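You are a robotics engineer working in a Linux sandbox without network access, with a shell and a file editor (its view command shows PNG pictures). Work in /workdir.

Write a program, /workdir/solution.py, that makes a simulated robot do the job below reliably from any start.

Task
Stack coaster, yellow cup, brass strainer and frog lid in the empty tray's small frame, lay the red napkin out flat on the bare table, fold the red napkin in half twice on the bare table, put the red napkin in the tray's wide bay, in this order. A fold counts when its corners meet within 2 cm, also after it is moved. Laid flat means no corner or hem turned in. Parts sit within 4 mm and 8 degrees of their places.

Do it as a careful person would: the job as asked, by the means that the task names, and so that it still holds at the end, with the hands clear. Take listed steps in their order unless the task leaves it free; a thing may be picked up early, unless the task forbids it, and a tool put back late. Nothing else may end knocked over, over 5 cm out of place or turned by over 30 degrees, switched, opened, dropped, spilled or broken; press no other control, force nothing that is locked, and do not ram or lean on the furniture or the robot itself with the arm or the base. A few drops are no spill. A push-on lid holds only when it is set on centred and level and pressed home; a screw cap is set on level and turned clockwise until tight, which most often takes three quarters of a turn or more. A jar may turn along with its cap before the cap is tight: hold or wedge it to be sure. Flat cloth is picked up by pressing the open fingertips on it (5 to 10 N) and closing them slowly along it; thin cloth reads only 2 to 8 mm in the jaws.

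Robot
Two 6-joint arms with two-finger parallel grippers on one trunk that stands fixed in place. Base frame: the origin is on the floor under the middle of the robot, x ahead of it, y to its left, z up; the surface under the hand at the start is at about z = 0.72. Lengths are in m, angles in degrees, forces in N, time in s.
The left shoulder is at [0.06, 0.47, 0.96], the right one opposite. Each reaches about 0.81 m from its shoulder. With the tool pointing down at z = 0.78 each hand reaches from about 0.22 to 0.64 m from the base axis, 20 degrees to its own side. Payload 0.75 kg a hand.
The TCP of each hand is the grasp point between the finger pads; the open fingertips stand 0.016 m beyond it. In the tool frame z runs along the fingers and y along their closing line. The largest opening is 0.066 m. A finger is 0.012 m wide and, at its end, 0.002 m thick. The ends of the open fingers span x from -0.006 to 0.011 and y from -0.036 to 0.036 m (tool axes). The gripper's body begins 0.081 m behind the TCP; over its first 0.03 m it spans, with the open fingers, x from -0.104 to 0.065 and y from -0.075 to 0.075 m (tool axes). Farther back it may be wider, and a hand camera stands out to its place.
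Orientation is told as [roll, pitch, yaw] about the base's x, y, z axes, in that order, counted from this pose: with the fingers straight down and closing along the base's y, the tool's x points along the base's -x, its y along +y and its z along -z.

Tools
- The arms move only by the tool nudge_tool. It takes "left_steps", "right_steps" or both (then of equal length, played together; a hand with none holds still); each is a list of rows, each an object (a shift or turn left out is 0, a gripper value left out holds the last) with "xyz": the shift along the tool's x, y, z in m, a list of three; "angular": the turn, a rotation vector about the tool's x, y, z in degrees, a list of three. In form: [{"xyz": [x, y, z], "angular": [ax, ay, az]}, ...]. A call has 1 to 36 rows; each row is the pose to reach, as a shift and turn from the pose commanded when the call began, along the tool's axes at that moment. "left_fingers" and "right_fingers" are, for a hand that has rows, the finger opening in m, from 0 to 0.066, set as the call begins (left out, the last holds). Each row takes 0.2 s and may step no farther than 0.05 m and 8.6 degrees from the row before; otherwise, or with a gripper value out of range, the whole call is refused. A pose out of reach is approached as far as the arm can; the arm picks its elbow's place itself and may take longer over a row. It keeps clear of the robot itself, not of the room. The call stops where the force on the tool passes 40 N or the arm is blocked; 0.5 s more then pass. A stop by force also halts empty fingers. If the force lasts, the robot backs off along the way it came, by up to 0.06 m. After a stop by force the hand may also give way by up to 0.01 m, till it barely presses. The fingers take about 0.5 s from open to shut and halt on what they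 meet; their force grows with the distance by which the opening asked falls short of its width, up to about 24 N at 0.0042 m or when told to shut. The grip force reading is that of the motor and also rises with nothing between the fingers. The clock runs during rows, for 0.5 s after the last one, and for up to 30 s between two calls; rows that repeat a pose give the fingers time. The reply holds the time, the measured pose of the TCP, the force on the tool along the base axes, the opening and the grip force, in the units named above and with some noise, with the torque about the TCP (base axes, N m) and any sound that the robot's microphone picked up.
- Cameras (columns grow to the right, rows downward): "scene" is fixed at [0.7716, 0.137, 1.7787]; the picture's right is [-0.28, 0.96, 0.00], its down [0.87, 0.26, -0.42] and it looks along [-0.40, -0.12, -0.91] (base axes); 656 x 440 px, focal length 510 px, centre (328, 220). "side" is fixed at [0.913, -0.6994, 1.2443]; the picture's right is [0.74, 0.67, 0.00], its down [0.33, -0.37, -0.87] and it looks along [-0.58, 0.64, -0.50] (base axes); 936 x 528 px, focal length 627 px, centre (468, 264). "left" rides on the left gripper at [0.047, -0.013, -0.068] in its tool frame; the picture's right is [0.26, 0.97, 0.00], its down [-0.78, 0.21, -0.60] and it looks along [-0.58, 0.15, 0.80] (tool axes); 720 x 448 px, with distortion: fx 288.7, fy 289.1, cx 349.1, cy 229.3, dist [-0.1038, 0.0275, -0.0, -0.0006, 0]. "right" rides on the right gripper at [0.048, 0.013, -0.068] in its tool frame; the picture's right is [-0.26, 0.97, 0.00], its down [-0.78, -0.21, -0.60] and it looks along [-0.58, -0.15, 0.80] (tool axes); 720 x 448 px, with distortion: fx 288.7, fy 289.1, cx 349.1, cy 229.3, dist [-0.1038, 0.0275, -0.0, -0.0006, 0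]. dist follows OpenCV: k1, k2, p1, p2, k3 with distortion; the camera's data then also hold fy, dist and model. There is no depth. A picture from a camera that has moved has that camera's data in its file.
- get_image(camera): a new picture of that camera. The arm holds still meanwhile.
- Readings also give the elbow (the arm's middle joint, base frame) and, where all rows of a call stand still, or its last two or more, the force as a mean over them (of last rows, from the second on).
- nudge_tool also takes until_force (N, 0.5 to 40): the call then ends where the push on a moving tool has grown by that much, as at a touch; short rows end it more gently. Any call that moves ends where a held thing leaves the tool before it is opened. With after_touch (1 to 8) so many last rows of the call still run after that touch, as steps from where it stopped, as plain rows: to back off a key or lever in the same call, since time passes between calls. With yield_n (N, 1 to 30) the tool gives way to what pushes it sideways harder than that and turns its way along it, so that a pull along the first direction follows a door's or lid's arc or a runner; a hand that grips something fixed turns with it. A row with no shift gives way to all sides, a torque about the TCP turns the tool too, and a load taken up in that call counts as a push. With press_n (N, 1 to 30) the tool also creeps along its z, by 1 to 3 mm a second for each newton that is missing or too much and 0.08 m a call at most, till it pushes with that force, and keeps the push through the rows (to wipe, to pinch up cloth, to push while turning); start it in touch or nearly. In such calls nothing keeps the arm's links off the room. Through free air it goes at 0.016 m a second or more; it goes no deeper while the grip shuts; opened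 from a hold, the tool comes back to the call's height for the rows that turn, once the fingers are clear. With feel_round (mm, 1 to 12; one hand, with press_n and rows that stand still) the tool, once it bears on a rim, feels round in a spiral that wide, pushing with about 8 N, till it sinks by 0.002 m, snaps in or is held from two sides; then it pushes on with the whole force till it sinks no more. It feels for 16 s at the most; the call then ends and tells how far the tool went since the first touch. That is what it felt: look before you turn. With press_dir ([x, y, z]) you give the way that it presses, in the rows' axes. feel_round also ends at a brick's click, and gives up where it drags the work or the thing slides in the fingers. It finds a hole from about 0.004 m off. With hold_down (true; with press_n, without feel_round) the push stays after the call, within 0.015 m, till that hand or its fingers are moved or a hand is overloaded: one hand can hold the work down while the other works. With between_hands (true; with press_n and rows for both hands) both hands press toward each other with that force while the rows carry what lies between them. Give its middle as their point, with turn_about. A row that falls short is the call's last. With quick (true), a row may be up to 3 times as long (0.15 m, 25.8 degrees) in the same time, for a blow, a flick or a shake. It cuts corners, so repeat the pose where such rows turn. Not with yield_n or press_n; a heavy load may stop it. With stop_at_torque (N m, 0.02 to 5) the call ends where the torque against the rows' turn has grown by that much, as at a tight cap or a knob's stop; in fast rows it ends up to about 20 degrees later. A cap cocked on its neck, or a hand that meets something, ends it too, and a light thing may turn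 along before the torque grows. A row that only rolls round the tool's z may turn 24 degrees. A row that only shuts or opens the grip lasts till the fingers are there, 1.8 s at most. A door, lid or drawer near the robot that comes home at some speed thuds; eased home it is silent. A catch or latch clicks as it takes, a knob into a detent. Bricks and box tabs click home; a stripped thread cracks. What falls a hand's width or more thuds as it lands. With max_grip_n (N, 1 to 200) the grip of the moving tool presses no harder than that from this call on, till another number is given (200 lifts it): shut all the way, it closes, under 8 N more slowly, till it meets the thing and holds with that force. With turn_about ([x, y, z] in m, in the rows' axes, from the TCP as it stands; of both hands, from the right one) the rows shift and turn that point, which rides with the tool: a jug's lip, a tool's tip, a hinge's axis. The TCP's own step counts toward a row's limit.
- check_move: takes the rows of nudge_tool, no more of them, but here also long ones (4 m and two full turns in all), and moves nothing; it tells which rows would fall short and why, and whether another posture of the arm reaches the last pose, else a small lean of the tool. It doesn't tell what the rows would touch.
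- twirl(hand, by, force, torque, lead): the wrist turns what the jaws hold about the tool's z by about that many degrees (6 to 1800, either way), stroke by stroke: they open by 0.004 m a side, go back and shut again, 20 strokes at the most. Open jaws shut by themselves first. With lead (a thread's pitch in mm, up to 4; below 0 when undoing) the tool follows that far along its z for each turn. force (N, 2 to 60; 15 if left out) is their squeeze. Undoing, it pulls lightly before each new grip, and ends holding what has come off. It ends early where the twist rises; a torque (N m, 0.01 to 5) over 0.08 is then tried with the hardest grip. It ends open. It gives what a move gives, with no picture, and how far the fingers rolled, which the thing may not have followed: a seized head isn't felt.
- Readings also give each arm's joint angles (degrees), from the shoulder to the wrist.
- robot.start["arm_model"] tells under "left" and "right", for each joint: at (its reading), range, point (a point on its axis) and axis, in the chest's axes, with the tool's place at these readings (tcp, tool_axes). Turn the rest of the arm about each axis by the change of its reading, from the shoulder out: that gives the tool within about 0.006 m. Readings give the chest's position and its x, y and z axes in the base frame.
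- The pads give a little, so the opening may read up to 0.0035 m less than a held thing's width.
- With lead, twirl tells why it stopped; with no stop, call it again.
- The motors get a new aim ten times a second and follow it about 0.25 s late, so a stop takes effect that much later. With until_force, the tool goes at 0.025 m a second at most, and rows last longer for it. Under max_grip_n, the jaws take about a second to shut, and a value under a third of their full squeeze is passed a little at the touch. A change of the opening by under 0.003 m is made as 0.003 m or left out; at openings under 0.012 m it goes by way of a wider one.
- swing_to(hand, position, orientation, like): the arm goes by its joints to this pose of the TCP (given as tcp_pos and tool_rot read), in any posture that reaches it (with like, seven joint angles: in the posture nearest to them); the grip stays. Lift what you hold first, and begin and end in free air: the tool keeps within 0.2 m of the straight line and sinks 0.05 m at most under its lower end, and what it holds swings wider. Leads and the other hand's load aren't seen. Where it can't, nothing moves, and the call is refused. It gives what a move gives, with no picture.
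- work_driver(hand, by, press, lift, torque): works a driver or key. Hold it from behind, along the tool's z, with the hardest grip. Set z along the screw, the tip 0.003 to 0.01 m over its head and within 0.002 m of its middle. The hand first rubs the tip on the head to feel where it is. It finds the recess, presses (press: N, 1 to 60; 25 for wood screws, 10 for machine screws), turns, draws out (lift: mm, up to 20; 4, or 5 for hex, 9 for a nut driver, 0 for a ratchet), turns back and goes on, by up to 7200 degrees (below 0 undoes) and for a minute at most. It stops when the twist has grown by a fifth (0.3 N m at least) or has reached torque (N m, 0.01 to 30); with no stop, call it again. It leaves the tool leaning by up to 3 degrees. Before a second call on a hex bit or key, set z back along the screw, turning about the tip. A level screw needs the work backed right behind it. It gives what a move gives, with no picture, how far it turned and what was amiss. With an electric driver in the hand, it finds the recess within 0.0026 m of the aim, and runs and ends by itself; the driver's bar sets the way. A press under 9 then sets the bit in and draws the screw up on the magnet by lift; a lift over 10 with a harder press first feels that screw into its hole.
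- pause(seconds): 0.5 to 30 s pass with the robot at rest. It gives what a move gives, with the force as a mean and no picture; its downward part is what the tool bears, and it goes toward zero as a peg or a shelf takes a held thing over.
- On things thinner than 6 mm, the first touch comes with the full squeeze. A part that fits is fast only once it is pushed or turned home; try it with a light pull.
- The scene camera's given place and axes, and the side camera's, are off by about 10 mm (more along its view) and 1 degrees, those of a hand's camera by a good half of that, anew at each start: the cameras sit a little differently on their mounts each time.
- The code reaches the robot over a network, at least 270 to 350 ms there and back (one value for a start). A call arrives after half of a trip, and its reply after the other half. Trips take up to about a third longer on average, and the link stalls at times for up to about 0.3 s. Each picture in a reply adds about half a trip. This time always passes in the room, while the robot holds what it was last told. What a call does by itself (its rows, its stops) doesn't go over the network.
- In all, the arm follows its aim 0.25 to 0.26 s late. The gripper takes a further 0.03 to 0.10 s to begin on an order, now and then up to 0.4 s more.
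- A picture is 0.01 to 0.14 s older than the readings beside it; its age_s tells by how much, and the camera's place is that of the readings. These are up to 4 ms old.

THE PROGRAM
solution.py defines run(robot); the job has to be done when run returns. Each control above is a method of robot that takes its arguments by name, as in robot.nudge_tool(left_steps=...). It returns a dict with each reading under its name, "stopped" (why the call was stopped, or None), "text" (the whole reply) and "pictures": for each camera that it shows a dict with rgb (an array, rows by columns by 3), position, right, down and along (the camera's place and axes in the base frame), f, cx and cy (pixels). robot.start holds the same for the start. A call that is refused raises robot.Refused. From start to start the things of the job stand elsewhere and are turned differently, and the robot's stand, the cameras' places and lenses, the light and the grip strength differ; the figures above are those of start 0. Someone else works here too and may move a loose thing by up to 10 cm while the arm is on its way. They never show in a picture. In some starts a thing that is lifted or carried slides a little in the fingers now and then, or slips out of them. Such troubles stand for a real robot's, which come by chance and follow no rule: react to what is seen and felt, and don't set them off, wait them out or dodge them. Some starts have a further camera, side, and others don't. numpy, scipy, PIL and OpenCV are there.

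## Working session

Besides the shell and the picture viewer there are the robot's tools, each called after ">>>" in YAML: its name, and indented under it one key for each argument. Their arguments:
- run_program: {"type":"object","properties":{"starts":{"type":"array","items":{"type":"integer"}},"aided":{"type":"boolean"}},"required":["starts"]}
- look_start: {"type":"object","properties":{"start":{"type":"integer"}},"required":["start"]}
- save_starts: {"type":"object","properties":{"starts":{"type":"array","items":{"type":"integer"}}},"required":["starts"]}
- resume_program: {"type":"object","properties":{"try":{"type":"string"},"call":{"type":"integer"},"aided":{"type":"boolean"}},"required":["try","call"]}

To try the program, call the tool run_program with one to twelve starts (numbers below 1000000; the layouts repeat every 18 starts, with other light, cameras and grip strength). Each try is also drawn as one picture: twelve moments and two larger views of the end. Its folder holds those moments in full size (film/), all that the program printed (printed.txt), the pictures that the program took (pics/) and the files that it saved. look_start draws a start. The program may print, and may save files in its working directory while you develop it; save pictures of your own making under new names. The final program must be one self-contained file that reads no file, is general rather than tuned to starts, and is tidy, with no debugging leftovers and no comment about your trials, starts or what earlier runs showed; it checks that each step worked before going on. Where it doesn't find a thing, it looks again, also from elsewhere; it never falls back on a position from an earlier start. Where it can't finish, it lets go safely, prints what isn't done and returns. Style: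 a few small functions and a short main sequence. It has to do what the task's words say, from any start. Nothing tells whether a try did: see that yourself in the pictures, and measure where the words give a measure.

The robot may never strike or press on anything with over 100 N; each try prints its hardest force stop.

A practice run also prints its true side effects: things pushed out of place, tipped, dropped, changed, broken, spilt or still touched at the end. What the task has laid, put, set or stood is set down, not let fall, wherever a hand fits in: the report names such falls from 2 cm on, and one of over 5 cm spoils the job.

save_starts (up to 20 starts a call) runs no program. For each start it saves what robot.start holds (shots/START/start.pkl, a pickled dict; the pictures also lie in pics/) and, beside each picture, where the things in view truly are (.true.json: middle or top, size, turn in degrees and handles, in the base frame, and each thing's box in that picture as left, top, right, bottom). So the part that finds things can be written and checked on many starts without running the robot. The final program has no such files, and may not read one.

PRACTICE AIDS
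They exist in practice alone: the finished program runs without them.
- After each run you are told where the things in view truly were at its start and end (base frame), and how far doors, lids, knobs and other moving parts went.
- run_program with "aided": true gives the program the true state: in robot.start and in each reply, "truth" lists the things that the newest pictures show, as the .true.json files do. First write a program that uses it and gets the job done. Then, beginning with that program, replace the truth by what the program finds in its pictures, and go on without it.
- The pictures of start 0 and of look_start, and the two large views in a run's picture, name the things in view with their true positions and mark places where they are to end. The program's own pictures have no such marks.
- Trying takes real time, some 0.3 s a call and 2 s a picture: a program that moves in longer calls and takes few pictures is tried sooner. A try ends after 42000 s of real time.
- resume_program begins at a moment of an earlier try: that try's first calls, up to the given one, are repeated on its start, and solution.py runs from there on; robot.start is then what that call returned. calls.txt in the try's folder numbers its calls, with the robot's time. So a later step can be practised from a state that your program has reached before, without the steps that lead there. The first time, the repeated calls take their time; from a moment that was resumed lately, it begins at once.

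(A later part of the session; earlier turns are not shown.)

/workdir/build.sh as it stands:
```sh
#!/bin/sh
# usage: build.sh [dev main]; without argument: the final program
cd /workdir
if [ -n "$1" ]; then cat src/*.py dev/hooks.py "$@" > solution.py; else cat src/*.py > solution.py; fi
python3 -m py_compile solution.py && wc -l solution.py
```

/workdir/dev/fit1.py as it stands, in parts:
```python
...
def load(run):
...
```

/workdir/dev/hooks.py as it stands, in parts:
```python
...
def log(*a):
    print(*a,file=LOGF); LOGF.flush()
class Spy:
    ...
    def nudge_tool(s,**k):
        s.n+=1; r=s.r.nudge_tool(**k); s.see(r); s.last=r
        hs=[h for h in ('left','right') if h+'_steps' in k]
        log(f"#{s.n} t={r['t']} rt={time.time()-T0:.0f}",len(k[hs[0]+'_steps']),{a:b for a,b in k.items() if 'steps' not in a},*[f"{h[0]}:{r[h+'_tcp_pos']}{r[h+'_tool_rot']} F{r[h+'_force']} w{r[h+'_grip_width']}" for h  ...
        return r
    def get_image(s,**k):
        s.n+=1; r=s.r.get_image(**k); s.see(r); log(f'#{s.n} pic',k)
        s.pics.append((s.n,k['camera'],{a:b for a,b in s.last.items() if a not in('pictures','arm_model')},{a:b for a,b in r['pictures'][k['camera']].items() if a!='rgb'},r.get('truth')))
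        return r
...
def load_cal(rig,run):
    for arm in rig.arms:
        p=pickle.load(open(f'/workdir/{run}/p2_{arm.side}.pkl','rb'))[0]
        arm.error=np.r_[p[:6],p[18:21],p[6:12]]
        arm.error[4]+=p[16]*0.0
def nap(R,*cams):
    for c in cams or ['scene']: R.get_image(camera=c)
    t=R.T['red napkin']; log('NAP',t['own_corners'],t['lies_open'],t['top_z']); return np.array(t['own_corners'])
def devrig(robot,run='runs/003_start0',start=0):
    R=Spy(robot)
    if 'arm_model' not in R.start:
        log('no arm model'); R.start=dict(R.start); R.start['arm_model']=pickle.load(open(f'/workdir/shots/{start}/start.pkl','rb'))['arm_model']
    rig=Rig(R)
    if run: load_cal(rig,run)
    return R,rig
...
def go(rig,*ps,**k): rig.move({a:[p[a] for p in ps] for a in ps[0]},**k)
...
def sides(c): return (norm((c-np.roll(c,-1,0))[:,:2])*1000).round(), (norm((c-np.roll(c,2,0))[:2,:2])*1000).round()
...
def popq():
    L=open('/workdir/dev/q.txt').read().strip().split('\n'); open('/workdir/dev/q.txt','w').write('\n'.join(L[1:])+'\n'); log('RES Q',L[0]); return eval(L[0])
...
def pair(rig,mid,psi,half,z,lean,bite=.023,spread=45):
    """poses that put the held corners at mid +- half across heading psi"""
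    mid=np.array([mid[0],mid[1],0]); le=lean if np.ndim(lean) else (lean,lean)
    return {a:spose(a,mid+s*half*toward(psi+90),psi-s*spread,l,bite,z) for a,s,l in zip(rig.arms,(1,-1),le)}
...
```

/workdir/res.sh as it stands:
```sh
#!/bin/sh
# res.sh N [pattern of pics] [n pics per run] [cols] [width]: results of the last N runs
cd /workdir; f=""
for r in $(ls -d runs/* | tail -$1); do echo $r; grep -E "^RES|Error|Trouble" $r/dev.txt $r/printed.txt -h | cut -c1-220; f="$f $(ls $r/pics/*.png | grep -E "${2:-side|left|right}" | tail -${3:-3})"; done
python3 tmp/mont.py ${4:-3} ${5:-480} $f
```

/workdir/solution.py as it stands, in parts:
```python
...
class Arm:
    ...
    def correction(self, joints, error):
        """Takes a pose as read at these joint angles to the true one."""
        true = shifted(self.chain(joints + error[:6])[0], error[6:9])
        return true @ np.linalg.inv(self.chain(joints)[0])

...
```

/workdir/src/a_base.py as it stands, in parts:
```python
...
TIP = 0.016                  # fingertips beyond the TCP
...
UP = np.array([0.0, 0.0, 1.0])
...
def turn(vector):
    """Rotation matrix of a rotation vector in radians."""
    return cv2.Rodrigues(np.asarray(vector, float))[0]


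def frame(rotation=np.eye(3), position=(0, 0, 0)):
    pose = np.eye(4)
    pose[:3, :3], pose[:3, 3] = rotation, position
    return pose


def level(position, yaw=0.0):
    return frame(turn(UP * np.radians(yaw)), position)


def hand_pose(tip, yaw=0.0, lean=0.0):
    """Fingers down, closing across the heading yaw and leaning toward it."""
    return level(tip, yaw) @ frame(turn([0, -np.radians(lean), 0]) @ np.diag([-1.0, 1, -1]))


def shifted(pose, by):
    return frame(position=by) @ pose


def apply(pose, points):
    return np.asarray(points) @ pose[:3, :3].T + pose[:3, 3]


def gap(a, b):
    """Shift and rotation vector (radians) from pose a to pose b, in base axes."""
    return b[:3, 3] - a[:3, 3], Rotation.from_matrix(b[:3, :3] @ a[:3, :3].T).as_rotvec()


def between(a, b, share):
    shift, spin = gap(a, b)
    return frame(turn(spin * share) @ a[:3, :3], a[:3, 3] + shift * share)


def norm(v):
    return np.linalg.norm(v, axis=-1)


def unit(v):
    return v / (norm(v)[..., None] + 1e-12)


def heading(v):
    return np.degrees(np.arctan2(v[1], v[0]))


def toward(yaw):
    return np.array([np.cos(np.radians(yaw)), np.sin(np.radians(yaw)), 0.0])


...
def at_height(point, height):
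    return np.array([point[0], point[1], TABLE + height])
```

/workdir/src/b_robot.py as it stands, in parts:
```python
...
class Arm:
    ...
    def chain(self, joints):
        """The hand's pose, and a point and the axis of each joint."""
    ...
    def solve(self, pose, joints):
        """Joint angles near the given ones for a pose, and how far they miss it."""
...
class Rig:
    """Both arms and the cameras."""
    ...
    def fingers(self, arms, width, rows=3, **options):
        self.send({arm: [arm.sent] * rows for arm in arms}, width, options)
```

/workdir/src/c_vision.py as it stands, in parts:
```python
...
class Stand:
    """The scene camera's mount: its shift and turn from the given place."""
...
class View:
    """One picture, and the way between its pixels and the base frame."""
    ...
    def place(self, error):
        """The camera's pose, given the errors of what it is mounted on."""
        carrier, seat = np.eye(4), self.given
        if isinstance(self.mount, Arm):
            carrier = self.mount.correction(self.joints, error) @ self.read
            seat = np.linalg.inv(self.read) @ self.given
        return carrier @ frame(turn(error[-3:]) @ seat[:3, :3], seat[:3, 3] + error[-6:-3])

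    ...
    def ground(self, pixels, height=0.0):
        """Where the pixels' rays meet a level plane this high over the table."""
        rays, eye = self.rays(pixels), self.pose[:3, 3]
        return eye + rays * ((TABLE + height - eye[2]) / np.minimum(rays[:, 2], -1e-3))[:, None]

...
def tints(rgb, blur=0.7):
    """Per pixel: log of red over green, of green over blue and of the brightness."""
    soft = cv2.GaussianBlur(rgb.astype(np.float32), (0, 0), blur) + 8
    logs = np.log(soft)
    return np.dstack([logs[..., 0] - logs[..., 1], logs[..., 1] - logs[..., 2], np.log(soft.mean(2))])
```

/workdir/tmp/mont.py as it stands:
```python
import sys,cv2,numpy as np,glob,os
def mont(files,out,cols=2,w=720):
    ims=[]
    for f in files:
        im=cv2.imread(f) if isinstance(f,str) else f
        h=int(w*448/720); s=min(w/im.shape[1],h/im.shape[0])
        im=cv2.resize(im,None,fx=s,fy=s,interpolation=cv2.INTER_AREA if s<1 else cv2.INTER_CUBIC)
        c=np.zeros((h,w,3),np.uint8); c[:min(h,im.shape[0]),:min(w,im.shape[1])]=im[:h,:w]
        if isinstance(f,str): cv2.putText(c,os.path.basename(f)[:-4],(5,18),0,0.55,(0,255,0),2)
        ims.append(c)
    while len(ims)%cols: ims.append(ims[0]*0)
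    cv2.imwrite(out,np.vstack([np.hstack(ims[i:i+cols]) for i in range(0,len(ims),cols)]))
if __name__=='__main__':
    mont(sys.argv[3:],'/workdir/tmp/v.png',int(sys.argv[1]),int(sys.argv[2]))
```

View /workdir/tmp/v.png

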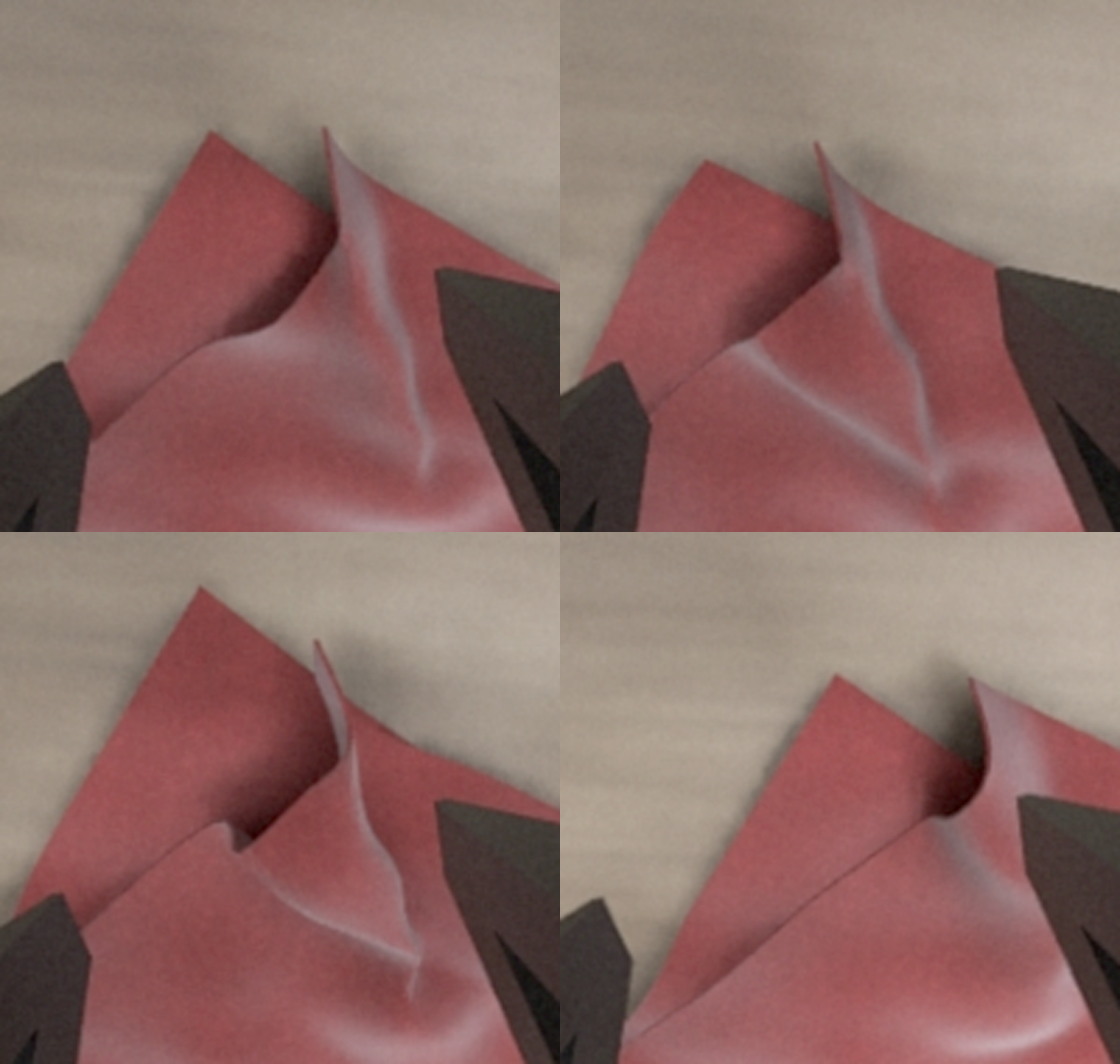

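```bash
cd /workdir && cat dev/fric.py | head -30; python3 - <<'E'
import re
s=open('dev/hooks.py').read()
s=s.replace("""def devrig(robot""","""JL=[]
_send=Rig.send
def _spy_send(self,commands,grip,options):
    j0={a:a.joints.copy() for a in commands}; ok=_send(self,commands,grip,options)
    for a,poses in commands.items():
        q=j0[a]; Q=[]
        for p in poses: q,m=a.solve(p,q); Q.append(q)
        off=gap(a.chain(a.joints)[0],a.read)
        JL.append((a.side,j0[a],np.array(Q),a.joints.copy(),dict(options),ok,np.concatenate(off)))
    pickle.dump(JL,open('joints.pkl','wb')); return ok
Rig.send=_spy_send
def devrig(robot""")
open('dev/hooks.py','w').write(s)
E
cat > dev/x4.py <<'E'
def run(robot):
    R,rig=devrig(robot); L,A=rig.arms
    q=popq(); c=nap(R)
    T=(c[0],c[3]); mid=(T[0]+T[1])/2*[1,1,0]; psi=heading(T[0]-T[1])-90; H=norm(T[0]-T[1])/2
    P=lambda z:pair(rig,mid+toward(psi)*q['fwd'],psi,H-q['inn'],z,10)
    go(rig,P(.06),P(q['z']+.02),speed=.05)
    for k in range(2): go(rig,{a:shifted(a.aim,g[:3,3]-a.tip) for a,g in P(q['z']+.008*(1-k)).items()},speed=.04)
    c=nap(R); log('RES at',[((a.tip-g[:3,3])*1000).round() for a,g in P(0).items()],norm(L.read[:3,3]-A.read[:3,3]))
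    E=lambda c:[((c[i]-c[j])@level([0,0,0],psi)[:3,:3]*1000).round() for i,j in((1,0),(2,3))]
    log('RES held',E(c))
    rig.fingers(rig.arms,q['w'],1)
    log('RES open',E(nap(R)))
    go(rig,{a:shifted(a.aim,UP*.05) for a in rig.arms},speed=.06); c=nap(R,'left','right'); log('RES err',E(c),sides(c))
E
cat > dev/q.txt <<'E'
dict(fwd=0,inn=.008,z=.016,w=.045)
dict(fwd=0.004,inn=.008,z=.026,w=.045)
E
./build.sh dev/x4.py
```

```text
import sys,pickle,re; sys.path.insert(0,'/workdir/dev')
from kin import *
np.set_printoptions(precision=2,suppress=True,linewidth=220)
for run in sys.argv[1:]:
    start,L=pickle.load(open(run+'/log.pkl','rb'))
    lines=[l for l in open(run+'/printed.txt') if l.startswith('go')]
    cmd={h:(np.array(start[h+'_tcp_pos']),rot(start[h+'_tool_rot'])) for h in ['left','right']}; meas=dict(cmd)
    byt={r['t']:r for c,r,p in L}; D={'left':[],'right':[]}
    for l in lines:
        h=l.split()[1]; a=[np.array([float(x) for x in re.split('[ ,]+',s.strip())]) for s in re.findall(r'\[([^\]]*)\]',l)]
        t=float(l.split('-> ')[1].split()[0])
        p0,R0=meas[h]; pc,Rc=cmd[h]
        cmd[h]=(pc+Rc@R0.T@(a[0]-p0),Rc@R0.T@rot(a[1])); meas[h]=(a[2],rot(a[3]))
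        if t in byt:
            r=byt[t]; k=Kin(start,h); q=a[5][J]; qc,e=k.ik(*cmd[h],q); tcp,R,P,A=k.fk(q,True)
            tau=np.array([A[j]@(np.cross(tcp-P[j],r[h+'_force'])+r[h+'_torque']) for j in range(6)])
            D[h].append(np.r_[qc-q,tau,(cmd[h][0]-a[2])*1000])
    for h in D:
        d=np.array(D[h]); 
        if run==sys.argv[1] and h=='left': print(d)
        print(h,[np.round([*np.polyfit(d[:,6+j],d[:,j],1),np.corrcoef(d[:,j],d[:,6+j])[0,1]],2) for j in range(6)])
450 solution.py
```

>>> resume_program:
  try: "043_start0"
  call: 164
  aided: true

```text
start 0: the program ran to its end; ended at 268 s after 10 calls; force stops 0; side effects: cup lotus was pushed out of place; dish frog was pushed out of place; cup carved was pushed out of place; picture: runs/047_start0/film.png
truly, at the start (base frame, m): wooden coaster middle [0.597, 0.286, 0.728], turned 164.0 degrees; yellow guest cup middle [0.587, 0.156, 0.745], turned 103.0 degrees; brass strainer middle [0.428, 0.124, 0.736], turned 94.0 degrees; frog lid middle [0.366, 0.035, 0.737], turned -45.0 degrees; red napkin middle [0.399, -0.296, 0.738], its own corners [[0.318, -0.228, 0.749], [0.323, -0.365, 0.748], [0.481, -0.365, 0.725], [0.466, -0.215, 0.73]], 31% lying open; bare table top [0.493, 0.04, 0.72], turned -90.0 degrees; tray's wide bay top [0.385, 0.364, 0.726], turned -90.0 degrees; guest tray middle [0.385, 0.32, 0.728], turned -90.0 degrees; bamboo dish middle [0.401, -0.297, 0.731], turned -86.0 degrees; spare wooden slat middle [0.692, 0.385, 0.886], turned -90.0 degrees; white-rimmed tasting cup middle [0.795, 0.153, 0.754], turned -160.0 degrees
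truly, at the end (base frame, m): wooden coaster middle [0.665, 0.268, 0.728], turned 167.0 degrees; yellow guest cup middle [0.387, 0.229, 0.751], turned 134.0 degrees; brass strainer middle [0.387, 0.229, 0.77], turned 136.0 degrees; frog lid middle [0.387, 0.228, 0.797], turned 10.0 degrees; red napkin middle [0.443, 0.003, 0.724], its own corners [[0.442, 0.156, 0.723], [0.447, 0.153, 0.723], [0.323, -0.078, 0.728], [0.331, -0.095, 0.721]], 52% lying open; bare table top [0.493, 0.04, 0.72], turned -90.0 degrees; tray's wide bay top [0.385, 0.364, 0.726], turned -90.0 degrees; guest tray middle [0.385, 0.32, 0.728], turned -90.0 degrees; bamboo dish middle [0.402, -0.297, 0.731], turned -86.0 degrees; white-rimmed tasting cup middle [0.795, 0.153, 0.754], turned -160.0 degrees; spare wooden slat middle [0.688, 0.399, 0.885], turned -92.0 degrees; pitted tasting cup middle [0.827, 0.057, 0.756], turned 175.0 degrees; moss-glazed tasting cup middle [0.799, -0.031, 0.754], turned 150.0 degrees; wooden tea tray middle [0.815, 0.015, 0.73], turned -91.0 degrees; white tea cup middle [0.697, 0.472, 0.872], turned 143.0 degrees; two-frog rock figurine middle [0.775, 0.433, 0.823], turned -92.0 degrees
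```

>>> resume_program:
  try: "043_start0"
  call: 164
  aided: true

```text
start 0: the program ran to its end; ended at 268 s after 10 calls; force stops 0; side effects: cup lotus was pushed out of place; dish frog was pushed out of place; cup carved was pushed out of place; picture: runs/048_start0/film.png
truly, at the start (base frame, m): wooden coaster middle [0.597, 0.286, 0.728], turned 164.0 degrees; yellow guest cup middle [0.587, 0.156, 0.745], turned 103.0 degrees; brass strainer middle [0.428, 0.124, 0.736], turned 94.0 degrees; frog lid middle [0.366, 0.035, 0.737], turned -45.0 degrees; red napkin middle [0.399, -0.296, 0.738], its own corners [[0.318, -0.228, 0.749], [0.323, -0.365, 0.748], [0.481, -0.365, 0.725], [0.466, -0.215, 0.73]], 31% lying open; bare table top [0.493, 0.04, 0.72], turned -90.0 degrees; tray's wide bay top [0.385, 0.364, 0.726], turned -90.0 degrees; guest tray middle [0.385, 0.32, 0.728], turned -90.0 degrees; bamboo dish middle [0.401, -0.297, 0.731], turned -86.0 degrees; spare wooden slat middle [0.692, 0.385, 0.886], turned -90.0 degrees; white-rimmed tasting cup middle [0.795, 0.153, 0.754], turned -160.0 degrees
truly, at the end (base frame, m): wooden coaster middle [0.665, 0.268, 0.728], turned 167.0 degrees; yellow guest cup middle [0.387, 0.229, 0.751], turned 134.0 degrees; brass strainer middle [0.387, 0.229, 0.77], turned 136.0 degrees; frog lid middle [0.387, 0.228, 0.797], turned 10.0 degrees; red napkin middle [0.443, 0.003, 0.723], its own corners [[0.442, 0.155, 0.724], [0.449, 0.154, 0.721], [0.321, -0.076, 0.728], [0.331, -0.095, 0.721]], 52% lying open; bare table top [0.493, 0.04, 0.72], turned -90.0 degrees; tray's wide bay top [0.385, 0.364, 0.726], turned -90.0 degrees; guest tray middle [0.385, 0.32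, 0.728], turned -90.0 degrees; bamboo dish middle [0.402, -0.297, 0.731], turned -86.0 degrees; white-rimmed tasting cup middle [0.795, 0.153, 0.754], turned -160.0 degrees; spare wooden slat middle [0.688, 0.399, 0.885], turned -92.0 degrees; pitted tasting cup middle [0.827, 0.057, 0.756], turned 175.0 degrees; moss-glazed tasting cup middle [0.799, -0.031, 0.754], turned 150.0 degrees; wooden tea tray middle [0.815, 0.015, 0.73], turned -91.0 degrees; white tea cup middle [0.697, 0.472, 0.872], turned 143.0 degrees; two-frog rock figurine middle [0.775, 0.433, 0.823], turned -92.0 degrees
```

```bash
cd /workdir && ./res.sh 2 'left|right' 2 2 600
```

```text
runs/047_start0
RES Q dict(fwd=0,inn=.008,z=.016,w=.045)
RES at [array([ 3.,  2., 16.]), array([-1., -2., 14.])] 0.24019470145517186
RES held [array([ 9., -7., 12.]), array([-0.,  8., 21.])]
RES open [array([ 6., -1.,  0.]), array([-15.,  12.,   7.])]
RES err [array([ 6., -1.,  0.]), array([-14.,  12.,   7.])] (array([  6., 262.,  19., 274.]), array([263., 274.]))
runs/048_start0
RES Q dict(fwd=0.004,inn=.008,z=.026,w=.045)
RES at [array([ 3.,  3., 24.]), array([-0., -1., 25.])] 0.23973679060415265
RES held [array([11., -6., 21.]), array([ 4.,  8., 31.])]
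RES open [array([ 7.,  2., -3.]), array([-17.,  13.,   7.])]
RES err [array([ 7.,  2., -3.]), array([-17.,  13.,   7.])] (array([  7., 263.,  21., 274.]), array([261., 276.]))
```

View /workdir/tmp/v.png

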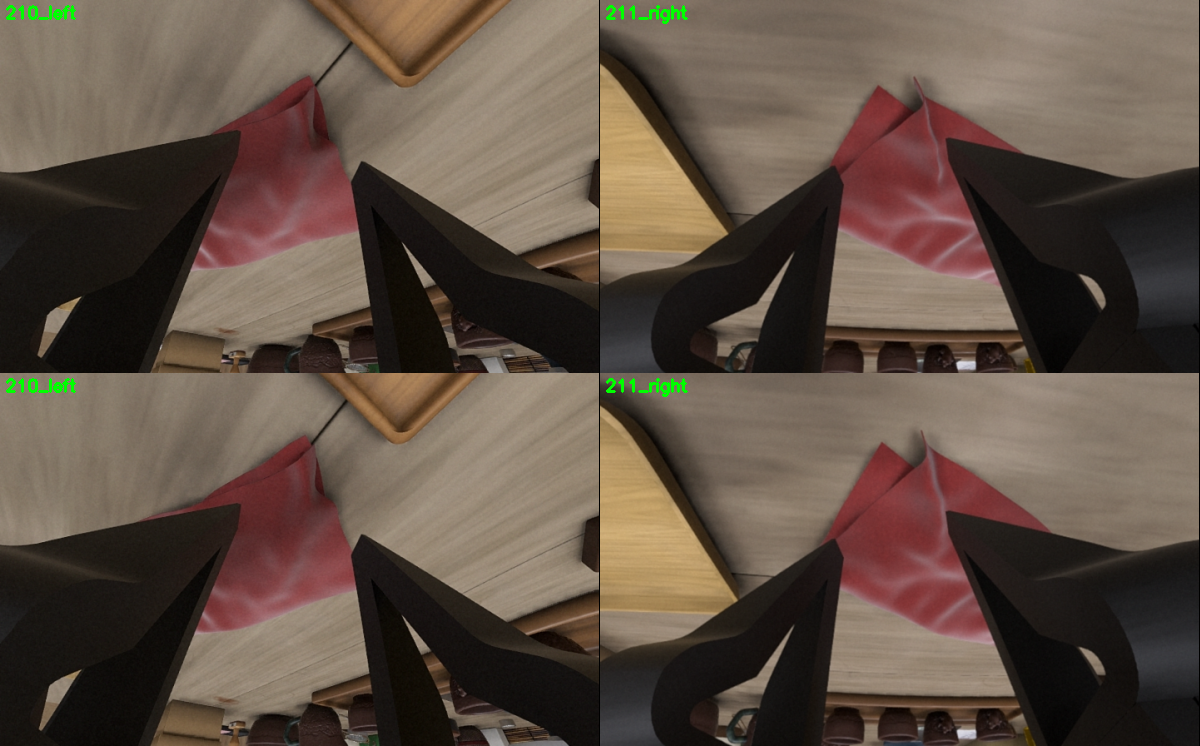

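```bash
cd /workdir
ls -ld --time-style=full-iso runs/00[1-4]*; for r in runs/003*; do ls -l --time-style=full-iso $r | head -8; tail -2 $r/calls.txt; done; python3 - <<'E'
import pickle,numpy as np
np.set_printoptions(precision=2,suppress=True,linewidth=220)
for r in('047','048'):
    for side,j0,Q,j1,o,ok,off in pickle.load(open(f'runs/{r}_start0/joints.pkl','rb')):
        print(side[0],'lastmove',np.degrees(Q[-1]-(Q[-2] if len(Q)>1 else Q[-1])),'lag',np.degrees(Q[-1]-j1),'off',off[:3]*1000,np.degrees(off[3:]))
E
python3 dev/fric.py runs/003_start0 2>&1 | tail -30
```

```text
drwxr-xr-x 4 agent agent 4096 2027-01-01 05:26:18.183263053 +0000 runs/002_start0
drwxr-xr-x 4 agent agent 4096 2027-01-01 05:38:06.491292928 +0000 runs/003_start0
drwxr-xr-x 4 agent agent 4096 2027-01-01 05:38:39.811294333 +0000 runs/003_start4
drwxr-xr-x 4 agent agent 4096 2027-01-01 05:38:21.555293563 +0000 runs/003_start8
drwxr-xr-x 4 agent agent 4096 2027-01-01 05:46:04.007313069 +0000 runs/004_start0
total 76856
-rw-r--r-- 1 agent agent     1575 1970-01-01 00:00:00.000000000 +0000 calls.txt
drwxr-xr-x 2 agent agent     4096 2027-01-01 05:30:52.299274614 +0000 film
-rw-r--r-- 1 agent agent  1494777 1970-01-01 00:00:00.000000000 +0000 film.png
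-rw-r--r-- 1 agent agent 41211109 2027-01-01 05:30:44.571274289 +0000 log.pkl
-rw-r--r-- 1 agent agent 34922219 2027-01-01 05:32:55.659279818 +0000 matches.pkl
-rw-r--r-- 1 agent agent      596 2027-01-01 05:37:54.241485059 +0000 p2_left.pkl
-rw-r--r-- 1 agent agent      596 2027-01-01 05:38:06.493109142 +0000 p2_right.pkl
76 116.3 s nudge_tool
77 116.7 s get_image
total 41728
-rw-r--r-- 1 agent agent     1573 1970-01-01 00:00:00.000000000 +0000 calls.txt
drwxr-xr-x 2 agent agent     4096 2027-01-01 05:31:01.591275006 +0000 film
-rw-r--r-- 1 agent agent  1473330 1970-01-01 00:00:00.000000000 +0000 film.png
-rw-r--r-- 1 agent agent 41211000 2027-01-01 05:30:53.767274676 +0000 log.pkl
-rw-r--r-- 1 agent agent      596 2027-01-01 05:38:28.033678849 +0000 p2_left.pkl
-rw-r--r-- 1 agent agent      596 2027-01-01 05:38:39.813229875 +0000 p2_right.pkl
-rw-r--r-- 1 agent agent      388 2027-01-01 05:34:41.370989618 +0000 p_left.pkl
76 113.5 s nudge_tool
77 113.8 s get_image
total 41840
-rw-r--r-- 1 agent agent     1573 1970-01-01 00:00:00.000000000 +0000 calls.txt
drwxr-xr-x 2 agent agent     4096 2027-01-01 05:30:56.283274783 +0000 film
-rw-r--r-- 1 agent agent  1583771 1970-01-01 00:00:00.000000000 +0000 film.png
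-rw-r--r-- 1 agent agent 41215338 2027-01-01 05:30:48.775274466 +0000 log.pkl
-rw-r--r-- 1 agent agent      596 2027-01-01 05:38:13.326797000 +0000 p2_left.pkl
-rw-r--r-- 1 agent agent      596 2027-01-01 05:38:21.558205858 +0000 p2_right.pkl
-rw-r--r-- 1 agent agent      388 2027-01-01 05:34:47.672896885 +0000 p_left.pkl
76 115.5 s nudge_tool
77 115.8 s get_image
l lastmove [-0.    0.91  0.08  0.12 -0.98 -0.17] lag [ 0.25  2.06 -0.96  0.54  0.51 -0.3 ] off [0.25 0.   0.26] [-0.05  0.03  0.02]
r lastmove [-0.    0.97  0.1  -0.18 -1.06  0.24] lag [-0.01 -0.22 -0.18  0.16 -0.42 -0.23] off [0.23 0.12 0.51] [ 0.03 -0.08  0.08]
l lastmove [ 0.12  0.71  0.15  0.1  -0.87 -0.03] lag [ 0.67  2.12 -0.89  0.37  0.57 -0.19] off [-0.05 -0.26  0.05] [-0.08 -0.01 -0.03]
r lastmove [ 0.02  0.42 -0.22 -0.04 -0.19  0.07] lag [ 0.09 -0.23 -0.67  0.27 -0.4  -0.39] off [ 0.07 -0.11  0.32] [ 0.04 -0.03  0.02]
l lastmove [ 0.21  0.44  0.19  0.05 -0.64  0.12] lag [ 1.03  1.99 -0.65  0.33  0.36  0.06] off [-0.02 -0.29  0.66] [-0.09 -0.04 -0.04]
r lastmove [ 0.05  0.62 -0.53 -0.02 -0.08  0.08] lag [ 0.13 -0.26 -0.86  0.42 -0.35 -0.5 ] off [-0.04 -0.63 -0.2 ] [-0.03  0.03 -0.1 ]
l lastmove [0. 0. 0. 0. 0. 0.] lag [ 1.23  1.99 -0.95  0.43  0.86 -0.04] off [-0.73 -0.08 -0.33] [ 0.07  0.12 -0.02]
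r lastmove [0. 0. 0. 0. 0. 0.] lag [ 0.13 -0.46 -0.56  0.32 -0.45 -0.5 ] off [ 0.14 -0.46  0.06] [ 0.02  0.01 -0.01]
l lastmove [ 0.   -1.13 -0.14 -0.14  1.26  0.21] lag [ 1.19  0.51 -1.4   0.62  1.29 -0.17] off [-0.17  0.22  0.17] [ 0.03 -0.01 -0.11]
r lastmove [ 0.   -1.1  -0.29  0.18  1.38 -0.26] lag [ 0.18 -2.19 -0.63  0.64 -0.31 -1.04] off [ 0.18 -0.21  0.24] [-0.01 -0.06  0.02]
l lastmove [-0.    0.77  0.12  0.1  -0.88 -0.14] lag [ 0.33  1.65 -1.09  0.05  0.55  0.07] off [ 0.48 -0.11  0.77] [-0.09 -0.16  0.01]
r lastmove [-0.    0.83  0.13 -0.15 -0.95  0.2 ] lag [-0.21 -0.23 -0.31  0.4  -0.45 -0.72] off [ 0.49 -0.15  0.85] [ 0.05 -0.01 -0.05]
l lastmove [ 0.14  0.85  0.09  0.09 -0.94 -0.01] lag [ 0.7   2.23 -1.09 -0.    0.57  0.34] off [ 0.05 -0.07  0.48] [-0.04 -0.07 -0.01]
r lastmove [-0.    0.58 -0.36 -0.03 -0.22  0.04] lag [-0.1  -0.06 -0.93  0.45 -0.3  -0.82] off [-0.28 -0.16  0.08] [-0.08  0.02  0.07]
l lastmove [ 0.2   0.63  0.29  0.08 -0.93  0.06] lag [ 1.05  1.98 -0.75  0.33  0.17  0.17] off [-0.29  0.12 -0.17] [0.08 0.05 0.02]
r lastmove [ 0.    0.63 -0.5  -0.02 -0.13  0.03] lag [-0.04 -0.16 -1.08  0.6  -0.23 -0.99] off [-0.34  0.03  0.2 ] [-0.04  0.01  0.06]
l lastmove [0. 0. 0. 0. 0. 0.] lag [ 1.05  1.88 -1.15  0.63  0.47 -0.23] off [-0.16  0.2   0.16] [ 0.   -0.04 -0.01]
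r lastmove [0. 0. 0. 0. 0. 0.] lag [ 0.26 -0.46 -0.78  0.4  -0.23 -0.89] off [-0.18  0.15  0.45] [-0.04  0.01  0.11]
l lastmove [ 0.   -1.09 -0.2  -0.13  1.28  0.2 ] lag [ 1.11  0.52 -1.42  0.79  1.1  -0.21] off [-0.08 -0.27 -0.01] [0.02 0.04 0.01]
r lastmove [ 0.   -1.06 -0.35  0.16  1.4  -0.25] lag [ 0.21 -1.99 -0.95  0.54  0.02 -0.76] off [ 0.26 -0.44  0.04] [-0.05  0.03 -0.11]
[[ -0.03  -0.65   0.56  -0.06  -0.38  -0.09   0.14  -0.18  -2.61   0.12  -1.46   0.01  -0.7    1.6    1.2 ]
 [  0.05   0.65   0.36  -0.28  -0.22   0.05  -0.16  -1.36  -0.94   0.02   0.15   0.04  -1.78   2.04  -6.1 ]
 [ -0.14   0.75  -0.61  -0.53   0.01   0.15  -0.22  -0.04   2.22  -0.04   1.57   0.03   2.94   0.57  -3.13]
 [  0.04  -0.96   0.24  -0.22   0.33   0.05  -0.07   0.18  -2.72   0.05  -1.88   0.03  -0.08   0.77   5.21]
 [ -0.21   0.67  -0.57  -0.16   0.28  -0.11   0.07   0.71   2.73   0.08   1.35   0.02   2.55   0.54  -2.45]
 [  0.19  -0.23   0.16   0.07   0.02   0.33   0.03  -0.02  -1.94  -0.11  -1.11  -0.07  -0.98  -0.61   1.1 ]
 [  0.16   0.45  -0.2   -0.11   0.1    0.18  -0.14   0.45   2.67   0.03   1.47   0.02   0.15  -0.71  -2.5 ]
 [ -0.31  -0.76   0.33  -0.19  -0.07  -0.35  -0.45  -0.03  -2.56  -0.1   -1.51   0.05   0.32   2.51   3.35]
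 [  0.18   0.46  -0.22  -0.19   0.08   0.32   0.28   0.41   2.1   -0.22   1.18  -0.03  -0.16  -0.88  -2.31]
 [  0.37  -0.45   0.28  -0.13  -0.12   0.49   0.31   0.31  -1.86  -0.09  -1.05   0.03  -1.67  -0.59   1.19]
 [  0.01   0.77  -0.71   0.17   0.54  -0.09  -0.36   0.12   2.2    0.07   1.3   -0.01   0.92  -1.09  -1.97]
 [ -0.13  -0.75   0.45  -0.02  -0.26  -0.09  -0.61   0.27  -2.4    0.05  -1.46  -0.03   0.29   1.24   3.1 ]
 [ -0.23   0.37   0.01   0.15  -0.08  -0.17   0.39   0.91   3.14   0.24   1.89   0.01   1.02   1.29  -3.72]
 [  0.13  -0.08   0.81   0.04  -0.88   0.13  -0.18   1.66   3.67  -0.16   2.51  -0.05  -1.12  -0.14  -3.64]
 [  0.23  -0.09   0.47  -0.16  -0.24   0.33   0.16   1.61   3.73   0.1    2.59   0.03  -1.98  -0.57  -1.54]
 [  1.2    4.1   -5.73  -9.86  -0.09  -1.05  -1.31   0.35   1.56  -0.29   2.28  -0.02  29.32  -0.27  -0.74]
 [  1.02   7.19 -15.13  -8.63   8.88  -0.88   0.13   1.98   0.21   0.11  -0.72  -0.01  32.74  -2.71  17.31]
 [  0.6    6.9  -10.69  -8.84   6.64   1.01   1.1    0.94  -2.63  -0.04  -1.95  -0.03  29.59  -6.64  -5.85]
 [  0.01   8.74 -10.18  -7.35   5.76   1.81   0.1    0.6   -1.3   -0.04  -1.45  -0.05  30.38  -4.88 -25.74]
 [  5.27   4.64  -6.79 -10.75   3.91  10.07   0.27  -0.28  -2.41   0.11  -1.6   -0.05  25.18  -9.4    9.75]
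 [  4.1    7.5   -9.11  -9.8    5.22   7.18   0.1    0.4    2.33   0.14   1.18   0.03  26.17 -16.6   -1.46]
 [ 17.72   3.49  -5.52 -10.06   2.06  18.37   0.01  -0.27  -1.98  -0.03  -1.24   0.01  16.84 -25.11  20.83]]
left [array([0.49, 1.38, 0.06]), array([0.97, 1.55, 0.23]), array([ 0.3 , -2.85,  0.16]), array([ 1.05, -3.04,  0.03]), array([-0.62,  1.49, -0.37]), array([-5.5 ,  1.71, -0.04])]
right [array([-0.06, -0.04, -0.1 ]), array([-0.26, -0.52, -0.31]), array([-0.11,  0.55, -0.66]), array([-0.2 ,  0.03, -0.12]), array([ 0.01, -0.26,  0.03]), array([-1.51,  0.09, -0.2 ])]
```

```bash
cd /workdir
cat > src/b_robot.py <<'E'


# ---------------------------------------------------------------- the robot

class Arm:
    """Kinematics of one arm, with its lag and the errors that its readings do not show."""

    JOINTS = [0, 1, 3, 4, 5, 6]
    # Spread of the errors: joint zeros (radians), base shift, camera shift and turn.
    SPREAD = np.array([.012, .008, .008, .04, .04, .05] + [.006] * 3 + [.004] * 3 + [.008] * 3)
    # How far friction lets each joint trail its command.
    PLAY = np.radians([.25, .7, .45, .2, .3, .25])

    def __init__(self, side, start):
        model, chest = start["arm_model"][side], np.array(start["chest position"])
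        self.side = side
        self.zero = np.radians(model["at"])[self.JOINTS]
        self.limits = np.radians(model["range"])[self.JOINTS]
        self.points = np.array(model["point"])[self.JOINTS] + chest
        self.axes = unit(np.array(model["axis"])[self.JOINTS])
        tool = Rotation.from_matrix(np.array(model["tool_axes"]).T).as_matrix()
        self.tool = frame(tool, model["tcp"] + chest) @ frame(position=UP * TIP)
        self.shoulder = self.points[1]
        self.error = np.zeros(len(self.SPREAD))
        self.note(start)
        self.sent, self.play, self.sag = self.joints, np.zeros(6), np.zeros(6)

    def note(self, reply):
        angles = Rotation.from_euler("xyz", reply[self.side + "_tool_rot"], degrees=True)
        tcp = frame(angles.as_matrix() @ np.diag([-1.0, 1, -1]), reply[self.side + "_tcp_pos"])
        self.read = tcp @ frame(position=UP * TIP)
        self.joints = self.solve(self.read, np.radians(reply[self.side + "_joint angles"])[self.JOINTS])[0]
        self.width = reply[self.side + "_grip_width"]

    def chain(self, joints):
        """The hand's pose, and a point and the axis of each joint."""
        pose, points, axes = np.eye(4), [], []
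        for point, axis, angle in zip(self.points, self.axes, joints - self.zero):
            points.append(apply(pose, point))
            axes.append(pose[:3, :3] @ axis)
            spin = turn(axis * angle)
            pose = pose @ frame(spin, point - spin @ point)
        return pose @ self.tool, np.array(points), np.array(axes)

    def solve(self, pose, joints):
        """Joint angles near the given ones for a pose, and how far they miss it."""
        for _ in range(25):
            now, points, axes = self.chain(joints)
            miss = np.concatenate(gap(now, pose))
            if norm(miss) < 2e-5:
                break
            slope = np.hstack([np.cross(axes, now[:3, 3] - points), axes]).T
            step = slope.T @ np.linalg.solve(slope @ slope.T + 1e-4 * np.eye(6), miss)
            joints = np.clip(joints + step / max(1, 2 * norm(step)), *self.limits.T)
        return joints, norm(miss)

    def true_pose(self, joints, error):
        return shifted(self.chain(joints + error[:6])[0], error[6:9])

    @property
    def pose(self):
        return self.true_pose(self.joints, self.error)

    @property
    def tip(self):
        return self.pose[:3, 3]

    def lead(self, poses):
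        """Joint commands that take the hand truly through the poses, and their share of play."""
        joints, anchor, play, out = self.joints, self.joints, self.play, []
        for pose in poses:
            joints = self.solve(shifted(pose, -self.error[6:9]), joints + self.error[:6])[0] - self.error[:6]
            moved = np.abs(joints - anchor) > 0.001
            play = np.where(moved, self.PLAY * np.sign(joints - anchor), play)
            anchor = np.where(moved, joints, anchor)
            out.append((anchor + self.sag + play, play))
        return out

    def row(self, joints):
        """The step from the last command to these joint angles, as nudge_tool takes it."""
        step = np.linalg.inv(self.chain(self.sent)[0]) @ self.chain(joints)[0]
        step = frame(position=UP * TIP) @ step @ frame(position=-UP * TIP)
        return {"xyz": step[:3, 3].tolist(),
                "angular": Rotation.from_matrix(step[:3, :3]).as_rotvec(degrees=True).tolist()}


class Rig:
    """Both arms and the cameras."""

    def __init__(self, robot):
        self.robot = robot
        self.left, self.right = Arm("left", robot.start), Arm("right", robot.start)
        self.arms = (self.left, self.right)

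    def move(self, *stations, speed=0.14, grip=None, free=True, **options):
        """Takes the hands through stations, each a pose for every moving arm. True unless stopped.

        A move that may end in a touch is not free: its end tells nothing about the arm's sag.
        """
        arms = list(stations[0])
        dense = fill([{arm: arm.pose for arm in arms}, *stations], 0.2 * speed, 5.0)
        plans = {arm: arm.lead([station[arm] for station in dense]) for arm in arms}
        for first in range(0, len(dense), 36):
            part = {arm: plan[first:first + 36] for arm, plan in plans.items()}
            if not self.send({arm: [arm.row(q) for q, _ in plan] for arm, plan in part.items()}, grip, options):
                return False
            for arm, plan in part.items():
                arm.sent, arm.play = plan[-1]
        for arm in arms:
            if free:
                arm.sag = arm.sent - arm.play - arm.joints
        return True

    def send(self, rows, grip, options):
        call = dict(options)
        for arm in rows:
            call[arm.side + "_steps"] = rows[arm]
            if grip is not None:
                call[arm.side + "_fingers"] = float(grip)
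        reply = self.robot.nudge_tool(**call)
        short = bool(reply["stopped"]) or "out of reach" in reply["text"]
        for arm in self.arms:
            arm.note(reply)
            if arm in rows and (short or "press_n" in options):
                arm.sent, arm.play, arm.sag = arm.joints, np.zeros(6), np.zeros(6)
        return not short

    def settle(self, goals, within=0.001, tries=3):
        """Repeats the move until the hands stand at their goals."""
        for _ in range(tries):
            if all(norm(arm.tip - goal[:3, 3]) < within for arm, goal in goals.items()):
                break
            self.move(goals, speed=0.05)

    def stay(self, arms, rows=1, grip=None, **options):
        self.send({arm: [{"xyz": [0, 0, 0]}] * rows for arm in arms}, grip, options)

    def press(self, arm, force, rows, grip=None):
        self.stay([arm], rows, grip, press_n=force, press_dir=(-arm.pose[2, :3]).tolist())


def fill(stations, shift, spin):
    """The stations after the first, with more between them so that no step exceeds shift or spin."""
    dense = []
    for last, goals in zip(stations, stations[1:]):
        gaps = [gap(last[arm], goals[arm]) for arm in goals]
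        count = max(1, int(np.ceil(max(max(norm(s) / shift, np.degrees(norm(r)) / spin) for s, r in gaps))))
        dense += [{arm: between(last[arm], goals[arm], (k + 1) / count) for arm in goals} for k in range(count)]
    return dense
E
python3 - <<'E'
s=open('src/c_vision.py').read()
s=s.replace("carrier = self.mount.correction(self.joints, error) @ self.read","carrier = self.mount.true_pose(self.joints, error)")
open('src/c_vision.py','w').write(s)
h=open('dev/hooks.py').read()
head=h[:h.index('JL=[]')]
new=head+'''JL=[]
_move=Rig.move
def _spy_move(self,*st,**k):
    pre={a:(a.joints.copy(),a.play.copy(),a.sag.copy()) for a in st[0]}; ok=_move(self,*st,**k)
    for a,g in st[-1].items():
        log('   miss',a.side[0],((a.tip-g[:3,3])*1000).round(1),'sag',np.degrees(a.sag).round(2))
        JL.append((a.side,pre[a],a.sent.copy(),a.play.copy(),a.joints.copy(),k,ok))
    pickle.dump(JL,open('joints.pkl','wb')); return ok
Rig.move=_spy_move
def devrig(robot,run='runs/003_start0',start=0):
    R=Spy(robot)
    if 'arm_model' not in R.start:
        log('no arm model'); R.start=dict(R.start); R.start['arm_model']=pickle.load(open(f'/workdir/shots/{start}/start.pkl','rb'))['arm_model']
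    rig=Rig(R)
    if run: load_cal(rig,run)
    return R,rig
def diag(c,i):
    d=unit(unit((c[i-1]-c[i])*[1,1,0])+unit((c[(i+1)%4]-c[i])*[1,1,0])); return d
def sides(c): return (norm((c-np.roll(c,-1,0))[:,:2])*1000).round(), (norm((c-np.roll(c,2,0))[:2,:2])*1000).round()
def hview(R,arm): return View(R.get_image(camera=arm.side)['pictures'][arm.side],arm)
def redpts(v,h=.002):
    t=tints(v.rgb); m=((t[...,0]-t[...,1]>.22)&(v.rgb[...,0]>50)&(t[...,1]<.08)).astype(np.uint8); m=cv2.morphologyEx(m,cv2.MORPH_OPEN,np.ones((3,3)))
    cs=cv2.findContours(m,cv2.RETR_EXTERNAL,cv2.CHAIN_APPROX_NONE)[0]
    return v.ground(max(cs,key=cv2.contourArea)[:,0],h)
def popq():
    L=open('/workdir/dev/q.txt').read().strip().split('\\n'); open('/workdir/dev/q.txt','w').write('\\n'.join(L[1:])+'\\n'); log('RES Q',L[0]); return eval(L[0])
EDGE=.011; FLOOR={'left':.0005,'right':.005}
def cpose(p,yaw,lean):
    g=hand_pose(np.zeros(3),yaw,lean); return shifted(g,np.array(p)-apply(g,[EDGE,0,0]))
def spose(a,corner,yaw,lean,bite,z=0):
    for le in np.arange(lean,61,2.):
        inn=min(.017,.003/np.tan(np.radians(max(le,1))))
        g=cpose(at_height(np.array([corner[0],corner[1],0])+toward(yaw)*(bite-inn),FLOOR[a.side]+z),yaw,le)
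        if norm(apply(g,[0,0,-.216])-a.shoulder)<.572: return g
    log('RES FAR',a.side,corner,yaw,z); return g
def up(G,z): return {a:shifted(g,UP*z) for a,g in G.items()}
def now(arms): return {a:a.pose for a in arms}
def dsweep(R,rig,G,w=.05,press=6,pic=False,**k):
    rig.move(up(G,.06),up(G,.02),grip=w); rig.move(up(G,-.001),speed=.05,free=False)
    for a,g in G.items():
        d0=(a.tip-g[:3,3])*1000
        rig.press(a,press,3); d1=(a.tip-g[:3,3])*1000
        if pic: R.get_image(camera=a.side)
        rig.press(a,press,2,0)
        log('RES sweep',a.side,d0.round(),d1.round(),((a.tip-g[:3,3])*1000).round(),'w',a.width)
        if pic: R.get_image(camera=a.side)
    return all(a.width>.0006 for a in G)
def pair(rig,mid,psi,half,z,lean,bite=.023,spread=45):
    """poses that put the held corners at mid +- half across heading psi"""
    mid=np.array([mid[0],mid[1],0]); le=lean if np.ndim(lean) else (lean,lean)
    return {a:spose(a,mid+s*half*toward(psi+90),psi-s*spread,l,bite,z) for a,s,l in zip(rig.arms,(1,-1),le)}
def seecorner(R,a,guess,yaw,h=.004,r=.05):
    P=redpts(hview(R,a),h); P=P[norm((P-guess)[:,:2])<r]; p=P[np.argmin(P@toward(yaw))]; log('RES see',a.side,((p-guess)*1000).round()[:2]); return p
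def scenepts(R):
    return redpts(View(R.get_image(camera='scene')['pictures']['scene'],Stand()))
'''
open('dev/hooks.py','w').write(new)
E
cat > dev/x4.py <<'E'
def run(robot):
    R,rig=devrig(robot); L,A=rig.arms
    c=nap(R)
    if not dsweep(R,rig,{L:spose(L,c[1],-45,10,.023),A:spose(A,c[2],45,10,.023)}): return
    H=.128; psi=-45; mid=np.array([.382,.068,0]); P=lambda s,z:pair(rig,mid+toward(psi)*s,psi,H,z,10)
    rig.move(pair(rig,[.31,0],0,H,.04,10))
    rig.move(pair(rig,[.33,0],0,H,.18,10),pair(rig,[.34,.04],-20,H,.29,10),P(-.04,.29)); nap(R,'side')
    rig.move(P(-.02,.245),P(.05,.22),P(.09,.17),P(.115,.12),speed=.1); c=nap(R,'side')
    rig.move(P(.075,.105),P(.05,.07),speed=.08); c=nap(R,'side','left','right')
    T=(c[0],c[3]); mid=(T[0]+T[1])/2*[1,1,0]; psi=heading(T[0]-T[1])-90; log('RES free',T,psi,norm(T[0]-T[1]))
    E=lambda c:[((c[i]-c[j])@level([0,0,0],psi)[:3,:3]*1000).round() for i,j in((1,0),(2,3))]
    rig.move(P(.018,.04),speed=.06); rig.move(P(.008,.014),speed=.04); log('RES held',E(nap(R)))
    rig.stay(rig.arms,1,.045); rig.move(up(now(rig.arms),.05),speed=.08); c=nap(R,'left','right'); log('RES err',E(c),sides(c))
    rig.move(up(now(rig.arms),.05),{L:hand_pose([.28,.05,.88],0,20),A:hand_pose([.30,-.25,.88],60,10)}); c=nap(R,'scene','side')
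E
./build.sh dev/x4.py
```

```text
408 solution.py
```

>>> resume_program:
  try: "043_start0"
  call: 149
  aided: true

```text
start 0: the program ran to its end; ended at 277 s after 26 calls; force stops 0; side effects: cup lotus was pushed out of place; dish frog was pushed out of place; cup carved was pushed out of place; picture: runs/049_start0/film.png
truly, at the start (base frame, m): wooden coaster middle [0.597, 0.286, 0.728], turned 164.0 degrees; yellow guest cup middle [0.587, 0.156, 0.745], turned 103.0 degrees; brass strainer middle [0.428, 0.124, 0.736], turned 94.0 degrees; frog lid middle [0.366, 0.035, 0.737], turned -45.0 degrees; red napkin middle [0.399, -0.296, 0.738], its own corners [[0.318, -0.228, 0.749], [0.323, -0.365, 0.748], [0.481, -0.365, 0.725], [0.466, -0.215, 0.73]], 31% lying open; bare table top [0.493, 0.04, 0.72], turned -90.0 degrees; tray's wide bay top [0.385, 0.364, 0.726], turned -90.0 degrees; guest tray middle [0.385, 0.32, 0.728], turned -90.0 degrees; bamboo dish middle [0.401, -0.297, 0.731], turned -86.0 degrees; spare wooden slat middle [0.692, 0.385, 0.886], turned -90.0 degrees; white-rimmed tasting cup middle [0.795, 0.153, 0.754], turned -160.0 degrees
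truly, at the end (base frame, m): wooden coaster middle [0.665, 0.268, 0.728], turned 167.0 degrees; yellow guest cup middle [0.387, 0.229, 0.751], turned 134.0 degrees; brass strainer middle [0.387, 0.229, 0.77], turned 136.0 degrees; frog lid middle [0.387, 0.228, 0.797], turned 10.0 degrees; red napkin middle [0.455, 0.007, 0.726], its own corners [[0.523, 0.139, 0.721], [0.528, 0.12, 0.731], [0.321, -0.023, 0.735], [0.311, -0.032, 0.721]], 48% lying open; bare table top [0.493, 0.04, 0.72], turned -90.0 degrees; tray's wide bay top [0.385, 0.364, 0.726], turned -90.0 degrees; bamboo dish middle [0.402, -0.297, 0.731], turned -86.0 degrees; guest tray middle [0.385, 0.32, 0.728], turned -90.0 degrees; box lid middle [0.62, -0.53, 0.806], turned -85.0 degrees; gift box middle [0.62, -0.53, 0.768], turned -85.0 degrees
truly, parts that move: tea scale tare button slides from 0 (shut) to 2 (open) mm: -0 at the start, -0 to -0 on the way, -0 at the end
```

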